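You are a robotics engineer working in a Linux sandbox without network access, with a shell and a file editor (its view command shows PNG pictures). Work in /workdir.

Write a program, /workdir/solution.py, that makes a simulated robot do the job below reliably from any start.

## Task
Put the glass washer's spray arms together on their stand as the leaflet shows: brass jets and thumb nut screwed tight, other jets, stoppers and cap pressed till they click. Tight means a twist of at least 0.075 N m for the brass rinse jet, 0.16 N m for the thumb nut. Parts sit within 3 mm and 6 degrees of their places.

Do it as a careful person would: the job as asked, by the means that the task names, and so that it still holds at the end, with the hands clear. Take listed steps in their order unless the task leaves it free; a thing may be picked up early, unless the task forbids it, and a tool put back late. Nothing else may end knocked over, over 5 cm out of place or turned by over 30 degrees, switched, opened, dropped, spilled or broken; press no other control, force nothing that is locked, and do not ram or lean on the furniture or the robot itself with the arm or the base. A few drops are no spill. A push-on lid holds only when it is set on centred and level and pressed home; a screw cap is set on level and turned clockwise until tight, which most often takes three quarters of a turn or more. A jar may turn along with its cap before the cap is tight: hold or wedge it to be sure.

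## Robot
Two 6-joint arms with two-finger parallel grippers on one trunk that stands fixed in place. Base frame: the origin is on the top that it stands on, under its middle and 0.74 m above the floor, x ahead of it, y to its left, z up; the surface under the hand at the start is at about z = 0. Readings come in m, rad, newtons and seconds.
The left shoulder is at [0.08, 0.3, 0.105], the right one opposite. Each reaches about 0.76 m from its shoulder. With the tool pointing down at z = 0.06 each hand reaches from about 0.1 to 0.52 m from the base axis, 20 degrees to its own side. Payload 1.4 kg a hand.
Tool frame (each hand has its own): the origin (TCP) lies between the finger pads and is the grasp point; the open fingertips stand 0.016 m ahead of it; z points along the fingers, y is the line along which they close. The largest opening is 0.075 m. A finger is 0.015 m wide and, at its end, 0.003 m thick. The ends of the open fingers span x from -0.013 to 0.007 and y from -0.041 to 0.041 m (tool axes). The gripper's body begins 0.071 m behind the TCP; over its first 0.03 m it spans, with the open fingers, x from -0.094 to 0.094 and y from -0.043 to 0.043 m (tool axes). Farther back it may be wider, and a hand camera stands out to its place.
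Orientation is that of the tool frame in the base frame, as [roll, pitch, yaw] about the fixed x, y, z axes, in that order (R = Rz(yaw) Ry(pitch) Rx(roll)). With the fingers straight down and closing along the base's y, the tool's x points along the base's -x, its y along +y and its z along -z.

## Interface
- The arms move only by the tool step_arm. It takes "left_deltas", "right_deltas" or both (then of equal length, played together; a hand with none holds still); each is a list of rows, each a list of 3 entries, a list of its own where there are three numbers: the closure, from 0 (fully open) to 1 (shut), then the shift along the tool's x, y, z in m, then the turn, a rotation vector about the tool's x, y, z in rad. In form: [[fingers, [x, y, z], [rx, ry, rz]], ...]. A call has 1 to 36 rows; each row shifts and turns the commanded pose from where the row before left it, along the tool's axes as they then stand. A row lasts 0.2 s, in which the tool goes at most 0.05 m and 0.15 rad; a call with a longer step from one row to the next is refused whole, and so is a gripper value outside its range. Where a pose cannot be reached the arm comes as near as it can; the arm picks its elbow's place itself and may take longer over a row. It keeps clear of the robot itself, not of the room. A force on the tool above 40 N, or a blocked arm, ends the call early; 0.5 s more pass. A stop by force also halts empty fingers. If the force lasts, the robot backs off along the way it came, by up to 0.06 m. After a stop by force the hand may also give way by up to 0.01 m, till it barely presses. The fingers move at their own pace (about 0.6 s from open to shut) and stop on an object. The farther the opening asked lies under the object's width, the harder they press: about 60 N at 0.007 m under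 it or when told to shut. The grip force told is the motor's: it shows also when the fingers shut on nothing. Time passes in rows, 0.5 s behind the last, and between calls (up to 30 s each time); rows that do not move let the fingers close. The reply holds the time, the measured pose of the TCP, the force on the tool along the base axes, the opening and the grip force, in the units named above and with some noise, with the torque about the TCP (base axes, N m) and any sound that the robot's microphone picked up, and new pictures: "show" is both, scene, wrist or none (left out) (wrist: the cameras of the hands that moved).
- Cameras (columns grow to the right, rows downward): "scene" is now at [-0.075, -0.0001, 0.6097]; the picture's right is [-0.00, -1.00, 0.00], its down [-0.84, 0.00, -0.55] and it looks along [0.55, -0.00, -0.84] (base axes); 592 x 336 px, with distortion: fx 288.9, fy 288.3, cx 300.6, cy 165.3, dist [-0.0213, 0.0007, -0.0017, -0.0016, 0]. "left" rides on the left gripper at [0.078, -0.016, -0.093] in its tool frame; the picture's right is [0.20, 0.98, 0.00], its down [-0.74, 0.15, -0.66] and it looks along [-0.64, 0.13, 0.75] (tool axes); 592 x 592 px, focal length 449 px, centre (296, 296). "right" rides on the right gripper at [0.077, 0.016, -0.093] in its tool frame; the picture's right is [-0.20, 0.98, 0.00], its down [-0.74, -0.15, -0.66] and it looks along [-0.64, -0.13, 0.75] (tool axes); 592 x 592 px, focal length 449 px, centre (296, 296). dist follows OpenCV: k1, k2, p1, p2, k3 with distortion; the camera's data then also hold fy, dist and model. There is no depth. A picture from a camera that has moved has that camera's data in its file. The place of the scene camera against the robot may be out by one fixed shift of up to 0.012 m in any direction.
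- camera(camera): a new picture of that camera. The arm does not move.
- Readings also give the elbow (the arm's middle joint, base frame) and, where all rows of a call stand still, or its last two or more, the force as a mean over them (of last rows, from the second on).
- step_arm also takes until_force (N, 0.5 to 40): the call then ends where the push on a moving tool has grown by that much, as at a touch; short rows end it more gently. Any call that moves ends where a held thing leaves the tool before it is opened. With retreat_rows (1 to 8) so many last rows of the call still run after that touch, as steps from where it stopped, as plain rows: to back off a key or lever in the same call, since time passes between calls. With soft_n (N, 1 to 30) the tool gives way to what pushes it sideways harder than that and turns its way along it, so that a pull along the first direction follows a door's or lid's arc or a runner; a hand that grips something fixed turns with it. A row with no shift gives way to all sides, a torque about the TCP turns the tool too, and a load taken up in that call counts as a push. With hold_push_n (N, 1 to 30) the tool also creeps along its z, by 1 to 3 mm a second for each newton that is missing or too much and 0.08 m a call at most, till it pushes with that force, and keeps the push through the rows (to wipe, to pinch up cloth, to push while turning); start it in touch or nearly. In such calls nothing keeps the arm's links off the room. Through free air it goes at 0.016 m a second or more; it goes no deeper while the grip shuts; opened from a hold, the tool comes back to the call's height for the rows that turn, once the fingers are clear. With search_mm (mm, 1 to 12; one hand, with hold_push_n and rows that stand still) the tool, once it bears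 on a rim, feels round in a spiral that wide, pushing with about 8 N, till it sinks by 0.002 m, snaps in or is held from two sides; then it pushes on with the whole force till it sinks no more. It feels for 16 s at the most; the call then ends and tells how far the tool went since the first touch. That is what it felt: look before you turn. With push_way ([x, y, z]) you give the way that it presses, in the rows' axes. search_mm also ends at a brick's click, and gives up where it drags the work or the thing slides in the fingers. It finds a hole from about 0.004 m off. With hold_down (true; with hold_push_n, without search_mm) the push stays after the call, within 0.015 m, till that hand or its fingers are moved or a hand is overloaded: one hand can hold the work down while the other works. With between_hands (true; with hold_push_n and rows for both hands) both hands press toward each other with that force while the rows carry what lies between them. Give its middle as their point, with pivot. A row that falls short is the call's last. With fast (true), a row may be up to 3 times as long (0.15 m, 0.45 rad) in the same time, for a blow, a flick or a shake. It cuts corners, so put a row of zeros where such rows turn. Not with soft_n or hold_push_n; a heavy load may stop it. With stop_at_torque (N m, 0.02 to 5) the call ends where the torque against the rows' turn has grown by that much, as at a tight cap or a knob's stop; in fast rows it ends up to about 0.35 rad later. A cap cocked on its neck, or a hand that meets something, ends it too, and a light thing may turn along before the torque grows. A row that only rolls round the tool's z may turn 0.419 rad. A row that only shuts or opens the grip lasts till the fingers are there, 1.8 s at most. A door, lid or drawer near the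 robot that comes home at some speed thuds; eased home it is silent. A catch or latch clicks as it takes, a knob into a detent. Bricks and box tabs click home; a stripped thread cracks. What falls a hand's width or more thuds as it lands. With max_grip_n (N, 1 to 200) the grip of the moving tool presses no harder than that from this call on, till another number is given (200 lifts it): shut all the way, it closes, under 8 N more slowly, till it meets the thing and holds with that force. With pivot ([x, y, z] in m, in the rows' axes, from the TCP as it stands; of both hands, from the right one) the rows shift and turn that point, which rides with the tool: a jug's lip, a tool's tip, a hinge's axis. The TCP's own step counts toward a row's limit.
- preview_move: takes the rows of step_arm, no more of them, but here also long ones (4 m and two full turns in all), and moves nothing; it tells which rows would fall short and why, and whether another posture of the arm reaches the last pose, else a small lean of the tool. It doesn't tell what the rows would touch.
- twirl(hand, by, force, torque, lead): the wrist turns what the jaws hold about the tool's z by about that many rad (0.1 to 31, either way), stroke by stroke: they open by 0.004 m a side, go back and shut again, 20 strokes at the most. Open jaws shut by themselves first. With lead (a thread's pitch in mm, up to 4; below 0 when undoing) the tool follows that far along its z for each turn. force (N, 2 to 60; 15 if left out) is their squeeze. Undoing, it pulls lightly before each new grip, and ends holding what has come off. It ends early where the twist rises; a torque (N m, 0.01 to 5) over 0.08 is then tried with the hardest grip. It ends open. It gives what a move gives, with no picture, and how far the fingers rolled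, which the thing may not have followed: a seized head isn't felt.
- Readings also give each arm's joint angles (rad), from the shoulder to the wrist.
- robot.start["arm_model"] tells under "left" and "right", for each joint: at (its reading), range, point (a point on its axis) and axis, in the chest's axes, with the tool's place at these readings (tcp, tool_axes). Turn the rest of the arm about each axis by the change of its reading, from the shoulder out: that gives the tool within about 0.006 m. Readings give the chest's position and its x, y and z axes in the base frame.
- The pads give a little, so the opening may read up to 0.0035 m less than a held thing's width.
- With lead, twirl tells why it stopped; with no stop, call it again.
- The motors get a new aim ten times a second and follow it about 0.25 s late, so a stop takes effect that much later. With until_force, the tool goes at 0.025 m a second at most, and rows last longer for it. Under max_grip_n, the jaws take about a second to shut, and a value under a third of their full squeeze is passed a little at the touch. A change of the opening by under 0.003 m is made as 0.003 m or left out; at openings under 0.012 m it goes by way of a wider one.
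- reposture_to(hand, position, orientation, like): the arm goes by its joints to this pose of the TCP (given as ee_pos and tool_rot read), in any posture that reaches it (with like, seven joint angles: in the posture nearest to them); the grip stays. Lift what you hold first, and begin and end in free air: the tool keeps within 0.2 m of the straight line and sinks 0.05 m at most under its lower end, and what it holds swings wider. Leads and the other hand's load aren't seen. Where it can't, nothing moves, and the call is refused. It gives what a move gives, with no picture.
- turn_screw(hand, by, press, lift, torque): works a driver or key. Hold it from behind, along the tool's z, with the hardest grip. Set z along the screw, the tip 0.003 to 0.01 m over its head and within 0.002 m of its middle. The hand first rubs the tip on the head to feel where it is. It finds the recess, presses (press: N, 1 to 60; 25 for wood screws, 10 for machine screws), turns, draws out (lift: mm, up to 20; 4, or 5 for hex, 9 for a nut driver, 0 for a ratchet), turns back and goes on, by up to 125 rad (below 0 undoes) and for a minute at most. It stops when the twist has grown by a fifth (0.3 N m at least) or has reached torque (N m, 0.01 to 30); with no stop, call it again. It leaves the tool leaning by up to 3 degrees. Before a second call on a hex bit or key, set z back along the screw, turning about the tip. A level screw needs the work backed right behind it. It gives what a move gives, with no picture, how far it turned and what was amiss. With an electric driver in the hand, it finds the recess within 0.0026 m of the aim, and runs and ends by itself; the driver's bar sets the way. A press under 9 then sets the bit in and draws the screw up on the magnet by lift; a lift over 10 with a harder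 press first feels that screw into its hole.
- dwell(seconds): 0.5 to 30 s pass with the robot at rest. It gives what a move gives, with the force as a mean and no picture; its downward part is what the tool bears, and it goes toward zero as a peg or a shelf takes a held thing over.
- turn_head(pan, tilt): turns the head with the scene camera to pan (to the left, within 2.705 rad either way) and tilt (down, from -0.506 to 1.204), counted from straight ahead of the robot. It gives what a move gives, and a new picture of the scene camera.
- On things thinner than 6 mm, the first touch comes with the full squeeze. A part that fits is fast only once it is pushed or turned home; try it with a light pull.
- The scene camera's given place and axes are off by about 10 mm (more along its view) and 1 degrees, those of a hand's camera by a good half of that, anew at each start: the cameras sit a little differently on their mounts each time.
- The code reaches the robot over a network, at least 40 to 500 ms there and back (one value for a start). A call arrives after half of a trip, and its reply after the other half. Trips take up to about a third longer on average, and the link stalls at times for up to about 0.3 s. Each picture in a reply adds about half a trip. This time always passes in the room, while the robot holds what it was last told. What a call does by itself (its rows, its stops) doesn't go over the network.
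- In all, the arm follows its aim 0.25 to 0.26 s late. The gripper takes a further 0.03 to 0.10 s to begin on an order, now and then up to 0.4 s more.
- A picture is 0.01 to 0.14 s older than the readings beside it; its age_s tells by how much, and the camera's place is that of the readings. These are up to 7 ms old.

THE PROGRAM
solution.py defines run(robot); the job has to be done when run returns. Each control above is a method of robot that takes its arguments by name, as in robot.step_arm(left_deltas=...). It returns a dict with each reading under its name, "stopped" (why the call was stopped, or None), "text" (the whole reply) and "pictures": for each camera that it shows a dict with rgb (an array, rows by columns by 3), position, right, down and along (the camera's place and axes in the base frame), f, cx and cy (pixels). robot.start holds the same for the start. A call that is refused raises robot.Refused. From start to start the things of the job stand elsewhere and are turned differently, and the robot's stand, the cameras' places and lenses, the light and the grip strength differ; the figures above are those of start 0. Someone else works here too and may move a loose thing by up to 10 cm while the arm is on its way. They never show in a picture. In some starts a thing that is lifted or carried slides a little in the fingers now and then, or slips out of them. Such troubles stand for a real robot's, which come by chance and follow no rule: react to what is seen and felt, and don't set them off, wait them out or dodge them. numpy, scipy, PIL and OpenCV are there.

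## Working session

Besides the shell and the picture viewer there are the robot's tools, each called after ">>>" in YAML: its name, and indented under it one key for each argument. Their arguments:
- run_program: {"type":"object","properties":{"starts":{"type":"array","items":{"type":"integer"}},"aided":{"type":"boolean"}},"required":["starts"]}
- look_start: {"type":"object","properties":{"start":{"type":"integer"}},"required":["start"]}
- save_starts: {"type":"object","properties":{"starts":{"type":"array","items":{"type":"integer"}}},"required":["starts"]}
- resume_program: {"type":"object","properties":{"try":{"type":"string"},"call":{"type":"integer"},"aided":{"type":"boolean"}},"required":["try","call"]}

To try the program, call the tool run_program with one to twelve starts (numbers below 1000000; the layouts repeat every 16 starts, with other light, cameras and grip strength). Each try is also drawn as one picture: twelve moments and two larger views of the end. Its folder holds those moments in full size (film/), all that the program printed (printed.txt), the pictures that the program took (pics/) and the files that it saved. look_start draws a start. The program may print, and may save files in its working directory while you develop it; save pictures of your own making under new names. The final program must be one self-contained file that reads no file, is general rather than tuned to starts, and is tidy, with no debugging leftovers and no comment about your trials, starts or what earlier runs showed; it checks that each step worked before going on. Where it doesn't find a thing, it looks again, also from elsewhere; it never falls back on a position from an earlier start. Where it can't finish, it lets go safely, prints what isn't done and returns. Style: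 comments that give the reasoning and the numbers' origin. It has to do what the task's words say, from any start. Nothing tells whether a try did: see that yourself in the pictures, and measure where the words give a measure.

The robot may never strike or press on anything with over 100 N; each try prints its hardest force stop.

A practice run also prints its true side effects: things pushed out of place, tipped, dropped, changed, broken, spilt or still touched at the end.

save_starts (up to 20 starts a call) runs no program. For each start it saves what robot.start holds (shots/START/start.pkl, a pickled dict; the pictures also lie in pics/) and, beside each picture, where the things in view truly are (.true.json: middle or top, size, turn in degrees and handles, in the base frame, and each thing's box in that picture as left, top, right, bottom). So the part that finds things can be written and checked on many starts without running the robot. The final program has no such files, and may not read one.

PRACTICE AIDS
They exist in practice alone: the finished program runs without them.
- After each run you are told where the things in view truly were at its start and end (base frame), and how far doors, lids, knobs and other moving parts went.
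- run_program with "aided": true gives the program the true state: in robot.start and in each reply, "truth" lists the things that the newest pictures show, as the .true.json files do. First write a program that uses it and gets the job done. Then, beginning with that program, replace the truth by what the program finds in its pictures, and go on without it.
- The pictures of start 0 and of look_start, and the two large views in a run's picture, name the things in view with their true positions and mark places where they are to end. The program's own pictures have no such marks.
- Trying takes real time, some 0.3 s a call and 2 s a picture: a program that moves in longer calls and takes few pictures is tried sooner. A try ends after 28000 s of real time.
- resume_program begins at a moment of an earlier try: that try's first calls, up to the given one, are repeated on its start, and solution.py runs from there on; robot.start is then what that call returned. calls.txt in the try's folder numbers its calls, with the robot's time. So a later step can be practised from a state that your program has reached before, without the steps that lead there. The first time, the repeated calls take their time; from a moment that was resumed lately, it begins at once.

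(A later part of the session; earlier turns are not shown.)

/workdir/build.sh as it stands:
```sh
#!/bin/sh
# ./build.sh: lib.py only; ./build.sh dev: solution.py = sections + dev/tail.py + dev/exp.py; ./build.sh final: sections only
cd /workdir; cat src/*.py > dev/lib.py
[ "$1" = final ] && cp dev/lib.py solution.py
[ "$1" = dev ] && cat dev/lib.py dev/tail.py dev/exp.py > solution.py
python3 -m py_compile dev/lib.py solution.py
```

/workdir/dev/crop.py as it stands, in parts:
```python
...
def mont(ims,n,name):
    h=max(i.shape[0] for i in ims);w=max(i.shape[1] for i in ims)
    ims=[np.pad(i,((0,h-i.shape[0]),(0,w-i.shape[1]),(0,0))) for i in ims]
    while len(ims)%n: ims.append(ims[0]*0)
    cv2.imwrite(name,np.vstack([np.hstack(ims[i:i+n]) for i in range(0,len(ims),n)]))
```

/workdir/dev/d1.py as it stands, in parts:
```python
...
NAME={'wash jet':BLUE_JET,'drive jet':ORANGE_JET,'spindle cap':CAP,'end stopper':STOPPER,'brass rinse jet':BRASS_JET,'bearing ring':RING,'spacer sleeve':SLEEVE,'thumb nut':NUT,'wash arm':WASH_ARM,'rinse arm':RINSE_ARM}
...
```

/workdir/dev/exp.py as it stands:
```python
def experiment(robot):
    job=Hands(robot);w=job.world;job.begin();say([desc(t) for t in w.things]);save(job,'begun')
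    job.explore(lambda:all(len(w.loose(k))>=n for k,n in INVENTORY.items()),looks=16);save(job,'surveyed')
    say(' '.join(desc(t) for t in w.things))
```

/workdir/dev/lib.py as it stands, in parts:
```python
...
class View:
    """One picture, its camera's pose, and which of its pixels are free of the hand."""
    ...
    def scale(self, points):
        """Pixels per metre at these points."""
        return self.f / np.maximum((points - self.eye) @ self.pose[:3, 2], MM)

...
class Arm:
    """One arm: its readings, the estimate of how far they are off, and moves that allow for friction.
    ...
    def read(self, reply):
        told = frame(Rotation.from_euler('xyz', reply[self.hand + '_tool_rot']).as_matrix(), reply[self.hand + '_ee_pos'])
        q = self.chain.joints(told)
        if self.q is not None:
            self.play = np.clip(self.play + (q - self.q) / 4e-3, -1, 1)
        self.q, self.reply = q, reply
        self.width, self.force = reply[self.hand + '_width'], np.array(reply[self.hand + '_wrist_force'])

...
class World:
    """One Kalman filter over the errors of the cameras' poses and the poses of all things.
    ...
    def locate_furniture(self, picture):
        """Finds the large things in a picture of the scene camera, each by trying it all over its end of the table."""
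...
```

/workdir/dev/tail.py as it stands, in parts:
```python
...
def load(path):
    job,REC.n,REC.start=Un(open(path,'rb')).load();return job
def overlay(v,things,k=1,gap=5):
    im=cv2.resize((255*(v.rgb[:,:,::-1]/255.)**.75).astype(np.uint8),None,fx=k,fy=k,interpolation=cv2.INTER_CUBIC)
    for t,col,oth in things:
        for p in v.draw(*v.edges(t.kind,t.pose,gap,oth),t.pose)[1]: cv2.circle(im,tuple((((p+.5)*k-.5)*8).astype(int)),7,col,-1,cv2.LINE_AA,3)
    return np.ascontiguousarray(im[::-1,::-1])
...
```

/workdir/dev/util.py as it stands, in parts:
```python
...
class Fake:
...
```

```bash
cd /workdir && cat runs/011_start0/log.txt; cat runs/011_start0/printed.txt; echo; cat runs/011_start8/log.txt
```

```text
[5 19s c8] look l d=[ 2.4  7.2 -2.5  1.1  1.2  0.5] STAND:0.67 JET_B:0.56
[7 22s c9] look l d=[-1.4  2.7 -1.  -0.   0.2  0.3] STAND:0.67 JET_B:0.53
[9 25s c10] look l d=[ 3.6  1.3 -0.3  0.3 -0.2  0.2] STAND:0.72 JET_B:0.47
[12 32s c11] look r d=[ 0.7 -5.1 -0.5 -2.3  2.9  1.6] STAND:0.61
[14 36s c11] look r d=[-4.5 -6.6 -2.9  0.2  0.4 -0.8] STAND:0.63 ARM_B:0.48
[16 39s c12] look r d=[ 1.5 -0.9  0.6 -0.2  0.   0.2] STAND:0.56 JET_B:0.52
[16 39s c12] ['STAND(318,-104,74 t0 s0.58)', 'ARM_BOARD(320,257,12 t0 s0.50)', 'JET_BOARD(313,-398,9 t0 s0.48)', 'TUB(291,542,42 t0 s0.53)', 'LEAFLET(584,-89,133 t0 s0.60)']
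[18 43s c17] look r d=[-5.2  0.9  1.1  0.4 -0.1 -0.2] JET_B:0.54 STAND:0.23 +red cap(378,-275,9 t2 s0.71) +brass jet(309,-416,17 t0 s0.67) +blue jet(445,-372,16 t0 s0.79) +blue jet(409,-505,16 t0 s0.78) +blue jet(251,-323,18 t19 s0.66)
[20 48s c20] look r d=[-0.7 -0.2 -0.8  0.2 -0.   0. ] JET_B:0.35 +brass jet(257,-526,17 t0 s0.71) +stopper(350,-473,17 t0 s0.63) +stopper(415,-427,17 t0 s0.73)
[22 54s c24] look r d=[-0.4 -1.3  0.8 -0.   0.4  0. ] JET_B:0.50 +orange jet(257,-454,16 t0 s0.84) +blue jet(237,-376,16 t179 s0.61) +brass jet(254,-412,17 t0 s0.64)
[24 62s c33] look r d=[-1.3 -1.3 -1.7  0.2  0.1 -0.2] ARM_B:0.56 rinse:0.58 +rinse arm(259,208,30 t2 s0.57) +ring(326,188,14 t0 s0.79) +ring(361,130,14 t0 s0.78) +thumb nut(296,380,18 t22 s0.63) +thumb nut(293,345,17 t27 s0.70) +thumb nut(256,345,18 t26 s0.72) +sleeve(444,261,18 t0 s0.59)
[26 73s c39] look r d=[-0.9  0.4  0.1 -0.1 -0.3  0.1] ARM_B:0.53 rinse:0.42
[29 85s c44] look l d=[ 2.7  2.4  1.3 -0.2 -0.4  0.3] ARM_B:0.66 rinse:0.18
[31 93s c58] look l d=[ 1.5 -0.5 -1.2 -0.4 -0.4 -0.2] ARM_B:0.69 rinse:0.15 +ring(274,378,10 t0 s0.89) +ring(368,249,16 t42 s0.63) +thumb nut(163,258,15 t94 s0.58) -thumb nut(255,345,18 t26 s0.72) -thumb nut(293,345,17 t27 s0.70) -thumb nut(296,379,18 t22 s0.63)
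[33 112s c61] look l d=[-4.   1.6 -0.6  0.1  0.2 -0.2] JET_B:0.55 +thumb nut(153,-380,11 t25 s0.63)
[35 117s c65] look l d=[ 0.2 -0.8 -0.1  0.  -0.4 -0. ] STAND:0.61 JET_B:0.58 +red cap(375,-284,7 t179 s0.63) +sleeve(352,-148,13 t89 s0.57) -red cap(378,-276,9 t2 s0.71)
[37 126s c67] look l d=[-0.8 -0.7 -0.6 -0.2  0.1  0. ]  +sleeve(439,331,21 t89 s0.55)
[40 132s c69] look r d=[ 0.8  1.2 -0.1  0.2 -0.1 -0. ] JET_B:0.32
[42 136s c73] look r d=[ 1.1 -0.  -0.1  0.1  0.1 -0.3] JET_B:0.44 +orange jet(298,-543,8 t0 s0.79)
[44 143s c75] look r d=[ 1.1  0.2 -0.4 -0.6 -0.3 -0.1] STAND:0.65 JET_B:0.15 +red cap(375,-276,8 t0 s0.78) +ring(357,-143,8 t44 s0.67) -red cap(375,-284,7 t179 s0.63) -sleeve(352,-148,13 t89 s0.57)
[46 149s c82] look r d=[-0.5  1.7  0.6  0.   0.3  0.4] ARM_B:0.50 rinse:0.13 -thumb nut(162,258,15 t94 s0.58) -ring(274,378,10 t0 s0.89)
[48 159s c87] look r d=[ 0.4 -0.6 -0.4 -0.  -0.3 -0.1] STAND:0.56 ARM_B:0.60 rinse:0.16
[50 169s c89] look r d=[ 0.1  0.1  0.6  0.  -0.2  0.1] JET_B:0.38 +thumb nut(572,-630,10 t30 s0.68)
[50 169s c90] STAND(315,-108,74 t0 s0.58) ARM_BOARD(319,254,12 t0 s0.50) JET_BOARD(310,-403,9 t0 s0.48) TUB(291,539,42 t0 s0.53) LEAFLET(582,-94,133 t0 s0.60) brass jet(309,-417,17 t0 s0.67) blue jet(446,-374,16 t0 s0.79) blue jet(409,-507,16 t0 s0.78) blue jet(252,-324,18 t9 s0.66) brass jet(257,-527,17 t0 s0.71) stopper(349,-474,17 t0 s0.63) stopper(415,-428,18 t0 s0.73) orange jet(257,-454,16 t0 s0.84) blue jet(237,-377,15 t179 s0.61) brass jet(254,-412,17 t0 s0.64) rinse arm(259,208,29 t2 s0.57) ring(325,188,14 t0 s0.79) ring(362,131,12 t0 s0.78) sleeve(442,259,19 t0 s0.59) ring(368,249,16 t42 s0.63) thumb nut(153,-380,11 t25 s0.45) sleeve(439,331,21 t89 s0.55) orange jet(298,-543,8 t0 s0.79) red cap(375,-276,8 t0 s0.78) ring(357,-143,8 t44 s0.67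) thumb nut(572,-630,10 t30 s0.68)
[50 169s c90] end

[5 18s c8] look l d=[-8.4  1.4 -1.3 -0.8 -0.1  1.5] STAND:0.64 JET_B:0.62
[7 21s c9] look l d=[ 2.  -4.1 -1.9  0.1  0.3  0.1] STAND:0.67 JET_B:0.61
[9 24s c9] look l d=[ 5.4  0.4  0.4  0.3 -0.4  0.2] STAND:0.72 JET_B:0.44
[12 31s c10] look r d=[ 3.5 -0.8  0.6 -2.6  0.9 -0.7] STAND:0.67 ARM_B:0.83
[14 34s c11] look r d=[-4.1 -7.2 -1.6 -0.   0.2 -0.8] STAND:0.70 ARM_B:0.45
[16 37s c12] look r d=[ 3.4 -0.2 -0.2 -0.4 -0.1  0.2] STAND:0.64
[16 37s c12] ['STAND(339,-121,74 t0 s0.55)', 'ARM_BOARD(322,208,12 t0 s0.51)', 'JET_BOARD(320,-448,9 t0 s0.53)', 'TUB(290,493,42 t0 s0.54)', 'LEAFLET(588,-89,133 t0 s0.59)']
[18 40s c18] look r d=[-3.7  1.1 -0.1  0.7 -0.2 -0.3] JET_B:0.65 +orange jet(263,-403,16 t0 s0.88) +blue jet(266,-441,16 t0 s0.87) +blue jet(326,-360,16 t0 s0.84) +orange jet(383,-352,16 t0 s0.85)
[20 47s c21] look r d=[ 0.3  2.3 -1.2  0.5 -0.2 -0.2] JET_B:0.44 +blue jet(408,-537,16 t0 s0.87) +thumb nut(479,-573,12 t19 s0.60)
[22 52s c25] look r d=[ 0.1 -0.3 -0.3  0.3 -0.2  0.1] JET_B:0.63 +blue jet(193,-456,16 t0 s0.83) +stopper(188,-499,19 t0 s0.80) +stopper(119,-570,10 t179 s0.63)
[24 61s c45] look r d=[-3.1 -0.  -2.  -0.4  0.1 -0.2] ARM_B:0.45 +ring(311,111,12 t0 s0.85) +ring(299,162,12 t0 s0.78) +sleeve(227,338,12 t25 s0.61) +sleeve(274,338,12 t25 s0.63) +sleeve(253,337,12 t26 s0.77) +thumb nut(235,192,21 t39 s0.58) +thumb nut(235,236,17 t34 s0.66) +thumb nut(220,292,16 t29 s0.76) +thumb nut(272,290,17 t29 s0.77) +thumb nut(365,291,16 t30 s0.69) +ring(289,199,18 t39 s0.66)
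[26 81s c56] look r d=[ 0.5 -0.1  1.   0.2 -0.2 -0. ] ARM_B:0.55 +sleeve(229,336,14 t26 s0.68) +thumb nut(248,289,18 t30 s0.79) +thumb nut(208,290,17 t30 s0.78) -sleeve(227,338,12 t25 s0.61) -thumb nut(272,290,17 t29 s0.77) -thumb nut(220,292,16 t29 s0.76)
[28 96s c68] look r d=[-1.4  0.4 -0.  -0.4 -0.4 -0.5] ARM_B:0.52 +ring(236,196,17 t55 s0.65) +ring(213,223,15 t0 s0.56) +thumb nut(192,289,14 t40 s0.56) +ring(235,209,18 t52 s0.72) -sleeve(229,336,14 t26 s0.68) -thumb nut(235,237,17 t34 s0.66) -thumb nut(235,192,21 t39 s0.58) -thumb nut(208,290,17 t30 s0.78) -sleeve(253,337,12 t26 s0.77)
[31 116s c76] look l d=[-0.4  6.5  1.  -0.4  0.   0.2] ARM_B:0.54 +sleeve(405,344,15 t26 s0.72) -thumb nut(365,291,16 t30 s0.69)
[33 124s c79] look l d=[ 0.6  0.5  0.5 -0.2 -0.1 -0.1] ARM_B:0.56 wash :0.76 rinse:0.62 +ring(275,335,24 t80 s0.63) +wash arm(322,284,32 t0 s0.75) +rinse arm(322,194,31 t1 s0.63) +ring(455,316,18 t44 s0.57) -thumb nut(247,286,16 t40 s0.65) -ring(290,199,18 t39 s0.66) -sleeve(274,338,12 t25 s0.63) -ring(236,196,17 t55 s0.65) -ring(235,209,18 t52 s0.72)
[35 133s c82] look l d=[-1.8  2.8 -0.9  0.1  0.2 -0. ] JET_B:0.65 +red cap(177,-375,15 t0 s0.75)
[37 139s c84] look l d=[ 0.1 -0.1 -0.1  0.  -0.  -0. ] 
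[39 142s c87] look l d=[-2.6 -0.8 -0.4  0.1 -0.6 -0.1] STAND:0.65 JET_B:0.65 +sleeve(331,-280,15 t36 s0.69) +ring(306,-165,15 t94 s0.58) +ring(306,-70,15 t94 s0.58)
[42 153s c91] look r d=[-0.5  2.   0.2  0.1 -0.1  0.3] JET_B:0.61
[44 160s c92] look r d=[ 1.1  1.1  0.8 -0.  -0.4 -0.4] JET_B:0.25 STAND:0.63
[46 163s c95] look r d=[-0.5  1.4  0.  -0.1  0.2  0.3] JET_B:0.60 STAND:0.61
[49 171s c97] look l d=[-1.1  1.5 -0.3 -0.2  0.   0.3] ARM_B:0.82 wash :0.58 rinse:0.62
[51 175s c99] look l d=[-2.4  3.2  0.1  0.1  0.1  0.1] wash :0.64 ARM_B:0.67 rinse:0.60 +sleeve(179,306,23 t80 s0.55) -ring(275,336,24 t81 s0.63)
[51 175s c99] STAND(337,-124,74 t0 s0.55) ARM_BOARD(322,205,12 t0 s0.51) JET_BOARD(318,-452,8 t0 s0.53) TUB(290,491,42 t0 s0.54) LEAFLET(587,-92,133 t0 s0.59) orange jet(263,-404,16 t0 s0.88) blue jet(266,-442,16 t0 s0.87) blue jet(327,-362,16 t0 s0.84) orange jet(384,-354,16 t0 s0.85) blue jet(408,-538,16 t0 s0.87) thumb nut(479,-574,12 t19 s0.60) blue jet(193,-457,16 t0 s0.83) stopper(188,-500,18 t0 s0.80) stopper(119,-571,10 t179 s0.63) ring(311,112,12 t0 s0.85) ring(299,162,12 t0 s0.78) ring(213,224,15 t0 s0.56) thumb nut(193,290,14 t40 s0.56) sleeve(406,344,14 t26 s0.72) wash arm(322,285,32 t0 s0.75) rinse arm(322,195,30 t1 s0.63) ring(455,316,18 t44 s0.57) red cap(178,-374,16 t0 s0.75) sleeve(331,-280,15 t36 s0.69) ring(306,-165,15 t94 s0.58) ring(306,-69,15 t94 s0.58) sleeve(179,306,23 t80 s0.55)
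[51 175s c99] end
```

View /workdir/start0/pics/000_scene.png

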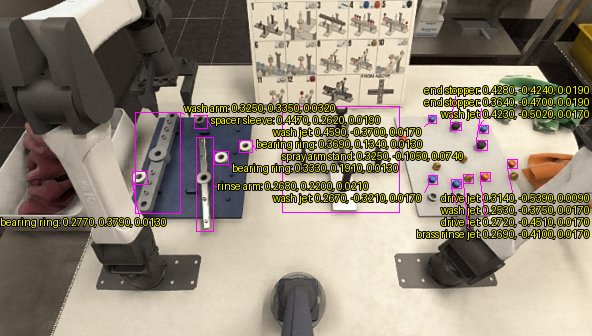

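```bash
cd /workdir && cat dev/crop.py && cat > dev/m.py <<'E'
import sys,cv2,numpy as np
# m.py out cols scale files...
out,cols,k=sys.argv[1],int(sys.argv[2]),float(sys.argv[3]);ims=[cv2.resize(cv2.imread(f),None,fx=k,fy=k,interpolation=cv2.INTER_AREA) for f in sys.argv[4:]]
h,w=max(i.shape[0] for i in ims),max(i.shape[1] for i in ims);M=np.zeros((h*-(-len(ims)//cols),w*cols,3),np.uint8)
for i,im in enumerate(ims): M[i//cols*h:i//cols*h+im.shape[0],i%cols*w:i%cols*w+im.shape[1]]=im
cv2.imwrite(out,M)
E
cd runs/011_start0 && python3 ../../dev/m.py /workdir/tmp/m1.png 3 .7 v018.jpg v020.jpg v022.jpg v024.jpg v029.jpg v031.jpg
```

```text
import cv2,numpy as np
def crop(rgb,x,y,w,h,k,gain=1,rot=True,grid=10):
    im=rgb[::-1,::-1,::-1] if rot else rgb[:,:,::-1]
    im=np.ascontiguousarray(im[y:y+h,x:x+w]);im=(255*(im/255.)**(1/gain)).astype(np.uint8)
    im=cv2.resize(im,None,fx=k,fy=k,interpolation=cv2.INTER_CUBIC)
    if grid:
        for u in range(-(-x//grid)*grid,x+w,grid):
            p=int((u-x+.5)*k);cv2.line(im,(p,0),(p,8),(0,0,255),1)
            if u%(2*grid)==0: cv2.putText(im,str(u),(p-12,20),0,.4,(0,0,255),1)
        for u in range(-(-y//grid)*grid,y+h,grid):
            p=int((u-y+.5)*k);cv2.line(im,(0,p),(8,p),(0,0,255),1)
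            if u%(2*grid)==0: cv2.putText(im,str(u),(9,p+4),0,.4,(0,0,255),1)
    return im
def mont(ims,n,name):
    h=max(i.shape[0] for i in ims);w=max(i.shape[1] for i in ims)
    ims=[np.pad(i,((0,h-i.shape[0]),(0,w-i.shape[1]),(0,0))) for i in ims]
    while len(ims)%n: ims.append(ims[0]*0)
    cv2.imwrite(name,np.vstack([np.hstack(ims[i:i+n]) for i in range(0,len(ims),n)]))
```

View /workdir/tmp/m1.png

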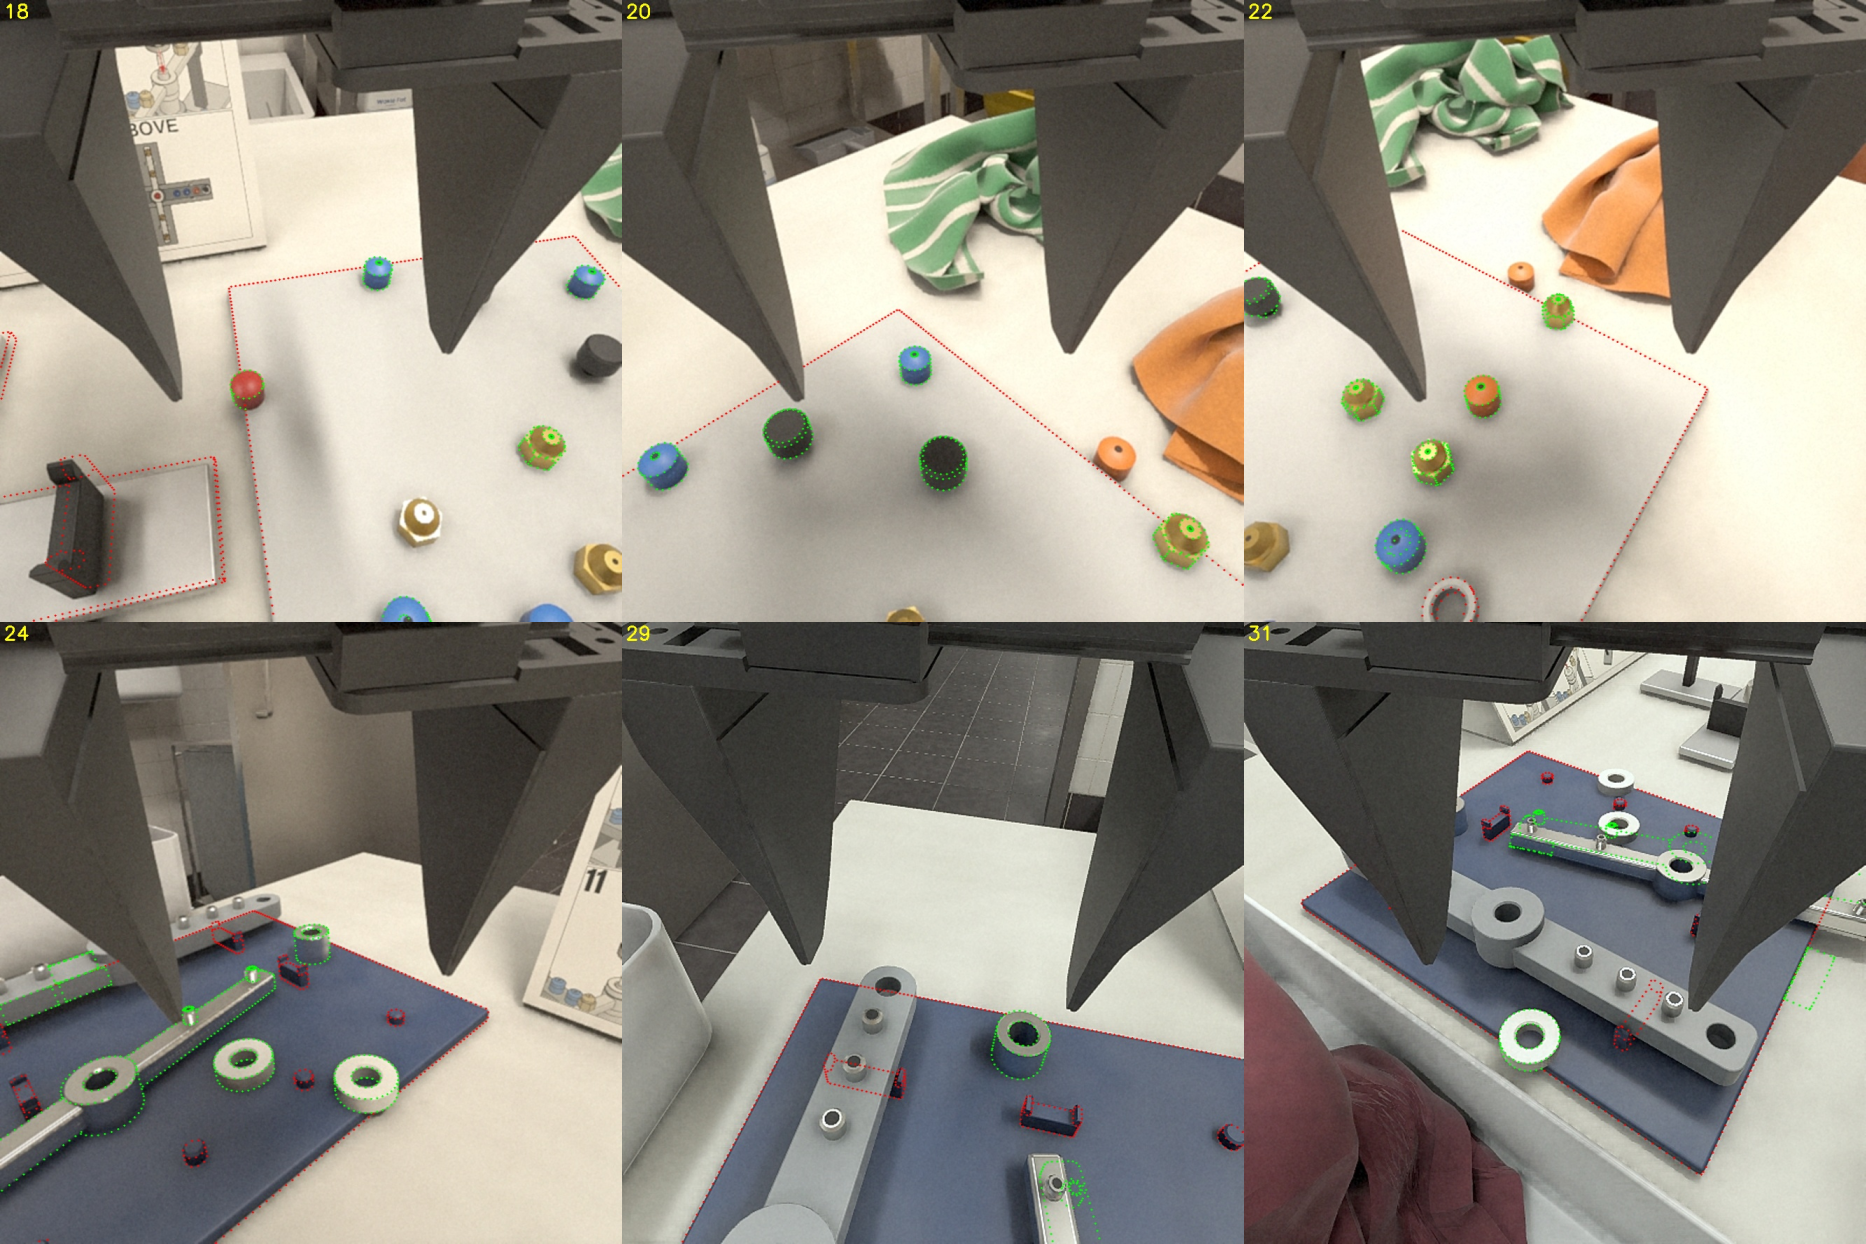

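```bash
cd /workdir && ls runs/011_start0/pics | head -5; python3 - <<'E'
import cv2,glob,numpy as np
ims=[cv2.resize(cv2.imread(sorted(glob.glob(f'runs/011_start{k}/pics/*scene.png'))[-1]),None,fx=1.6,fy=1.6,interpolation=cv2.INTER_CUBIC) for k in (0,3,6,8)]
cv2.imwrite('tmp/m1.png',np.vstack([np.hstack(ims[:2]),np.hstack(ims[2:])]))
E
```

```text
000_left.json
000_left.png
000_right.json
000_right.png
000_scene.json
```

View /workdir/tmp/m1.png

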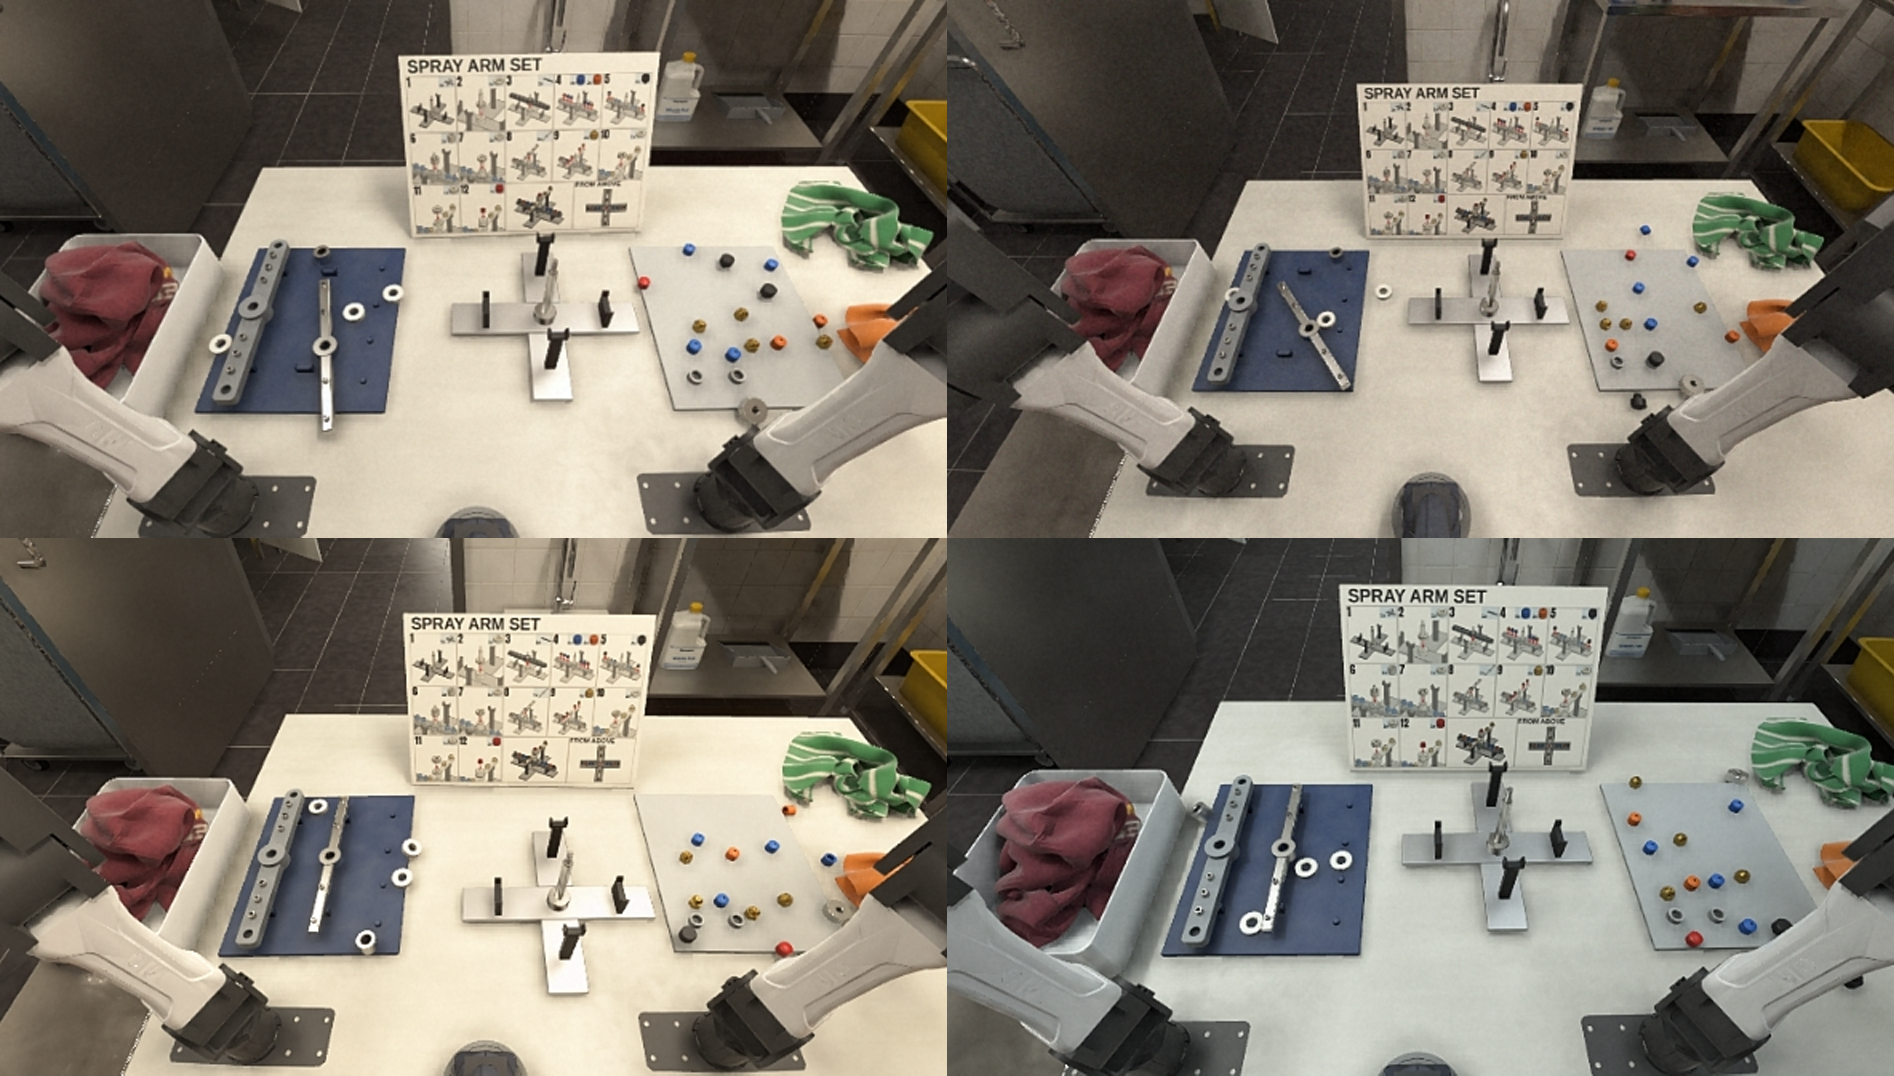

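```bash
cd /workdir && python3 - <<'E'
import re
def sub(f,a,b,n=1):
    s=open(f).read();assert s.count(a)>=1,(f,a);open(f,'w').write(s.replace(a,b) if n==0 else s.replace(a,b,n))
open('dev/ed.py','w').write('''def sub(f,a,b):
    f='/workdir/'+f;s=open(f).read();assert s.count(a)==1,(f,s.count(a),a);open(f,'w').write(s.replace(a,b))
def between(f,a,b,new):
    """replaces from a (inclusive) up to b (exclusive; None = end of file)"""
    f='/workdir/'+f;s=open(f).read();assert s.count(a)==1,(f,s.count(a),a);i=s.index(a);j=len(s) if b is None else s.index(b,i+1);open(f,'w').write(s[:i]+new+s[j:])
''')
E
ls src; cat > dev/e1.py <<'E'
from d3 import *
out=[]
for st in map(int,sys.argv[1:]):
    s,L=pickle.load(open(f'runs/011_start{st}/log.pkl','rb'))
    pic=[l[2]['pictures']['scene'] for l in L if l[0]=='turn_head'][0]
    arms={h:Arm(Fake(s),h) for h in('left','right')};w=World(list(arms.values()));w.locate_furniture(pic)
    v=View(pic);head=[o for o in w.slots if isinstance(o,Head)][0];v.owner=head;v.pose=head.camera
    print(v.scale(np.array([[.3,0,0],[.5,-.6,0],[.15,-.3,0]])))
    col=v.colours
    for k,t in TR.items():
        if k[0]==st and k[1] in NAME:
            pass
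    im=overlay(v,w.things,3,gap=3);out.append(im)
    vis=np.clip(np.dstack([col[...,1],col[...,2]*.5+.4,col[...,0]])*160+128,0,255).astype(np.uint8)
    out.append(cv2.resize(vis,None,fx=3,fy=3,interpolation=cv2.INTER_NEAREST))
mont(out,1,'tmp/m1.png')
E
./build.sh; python3 dev/e1.py 3
```

```text
10_geometry.py
20_things.py
30_vision.py
40_chain.py
50_arm.py
60_world.py
70_hands.py
[346.26 294.86 399.03]
```

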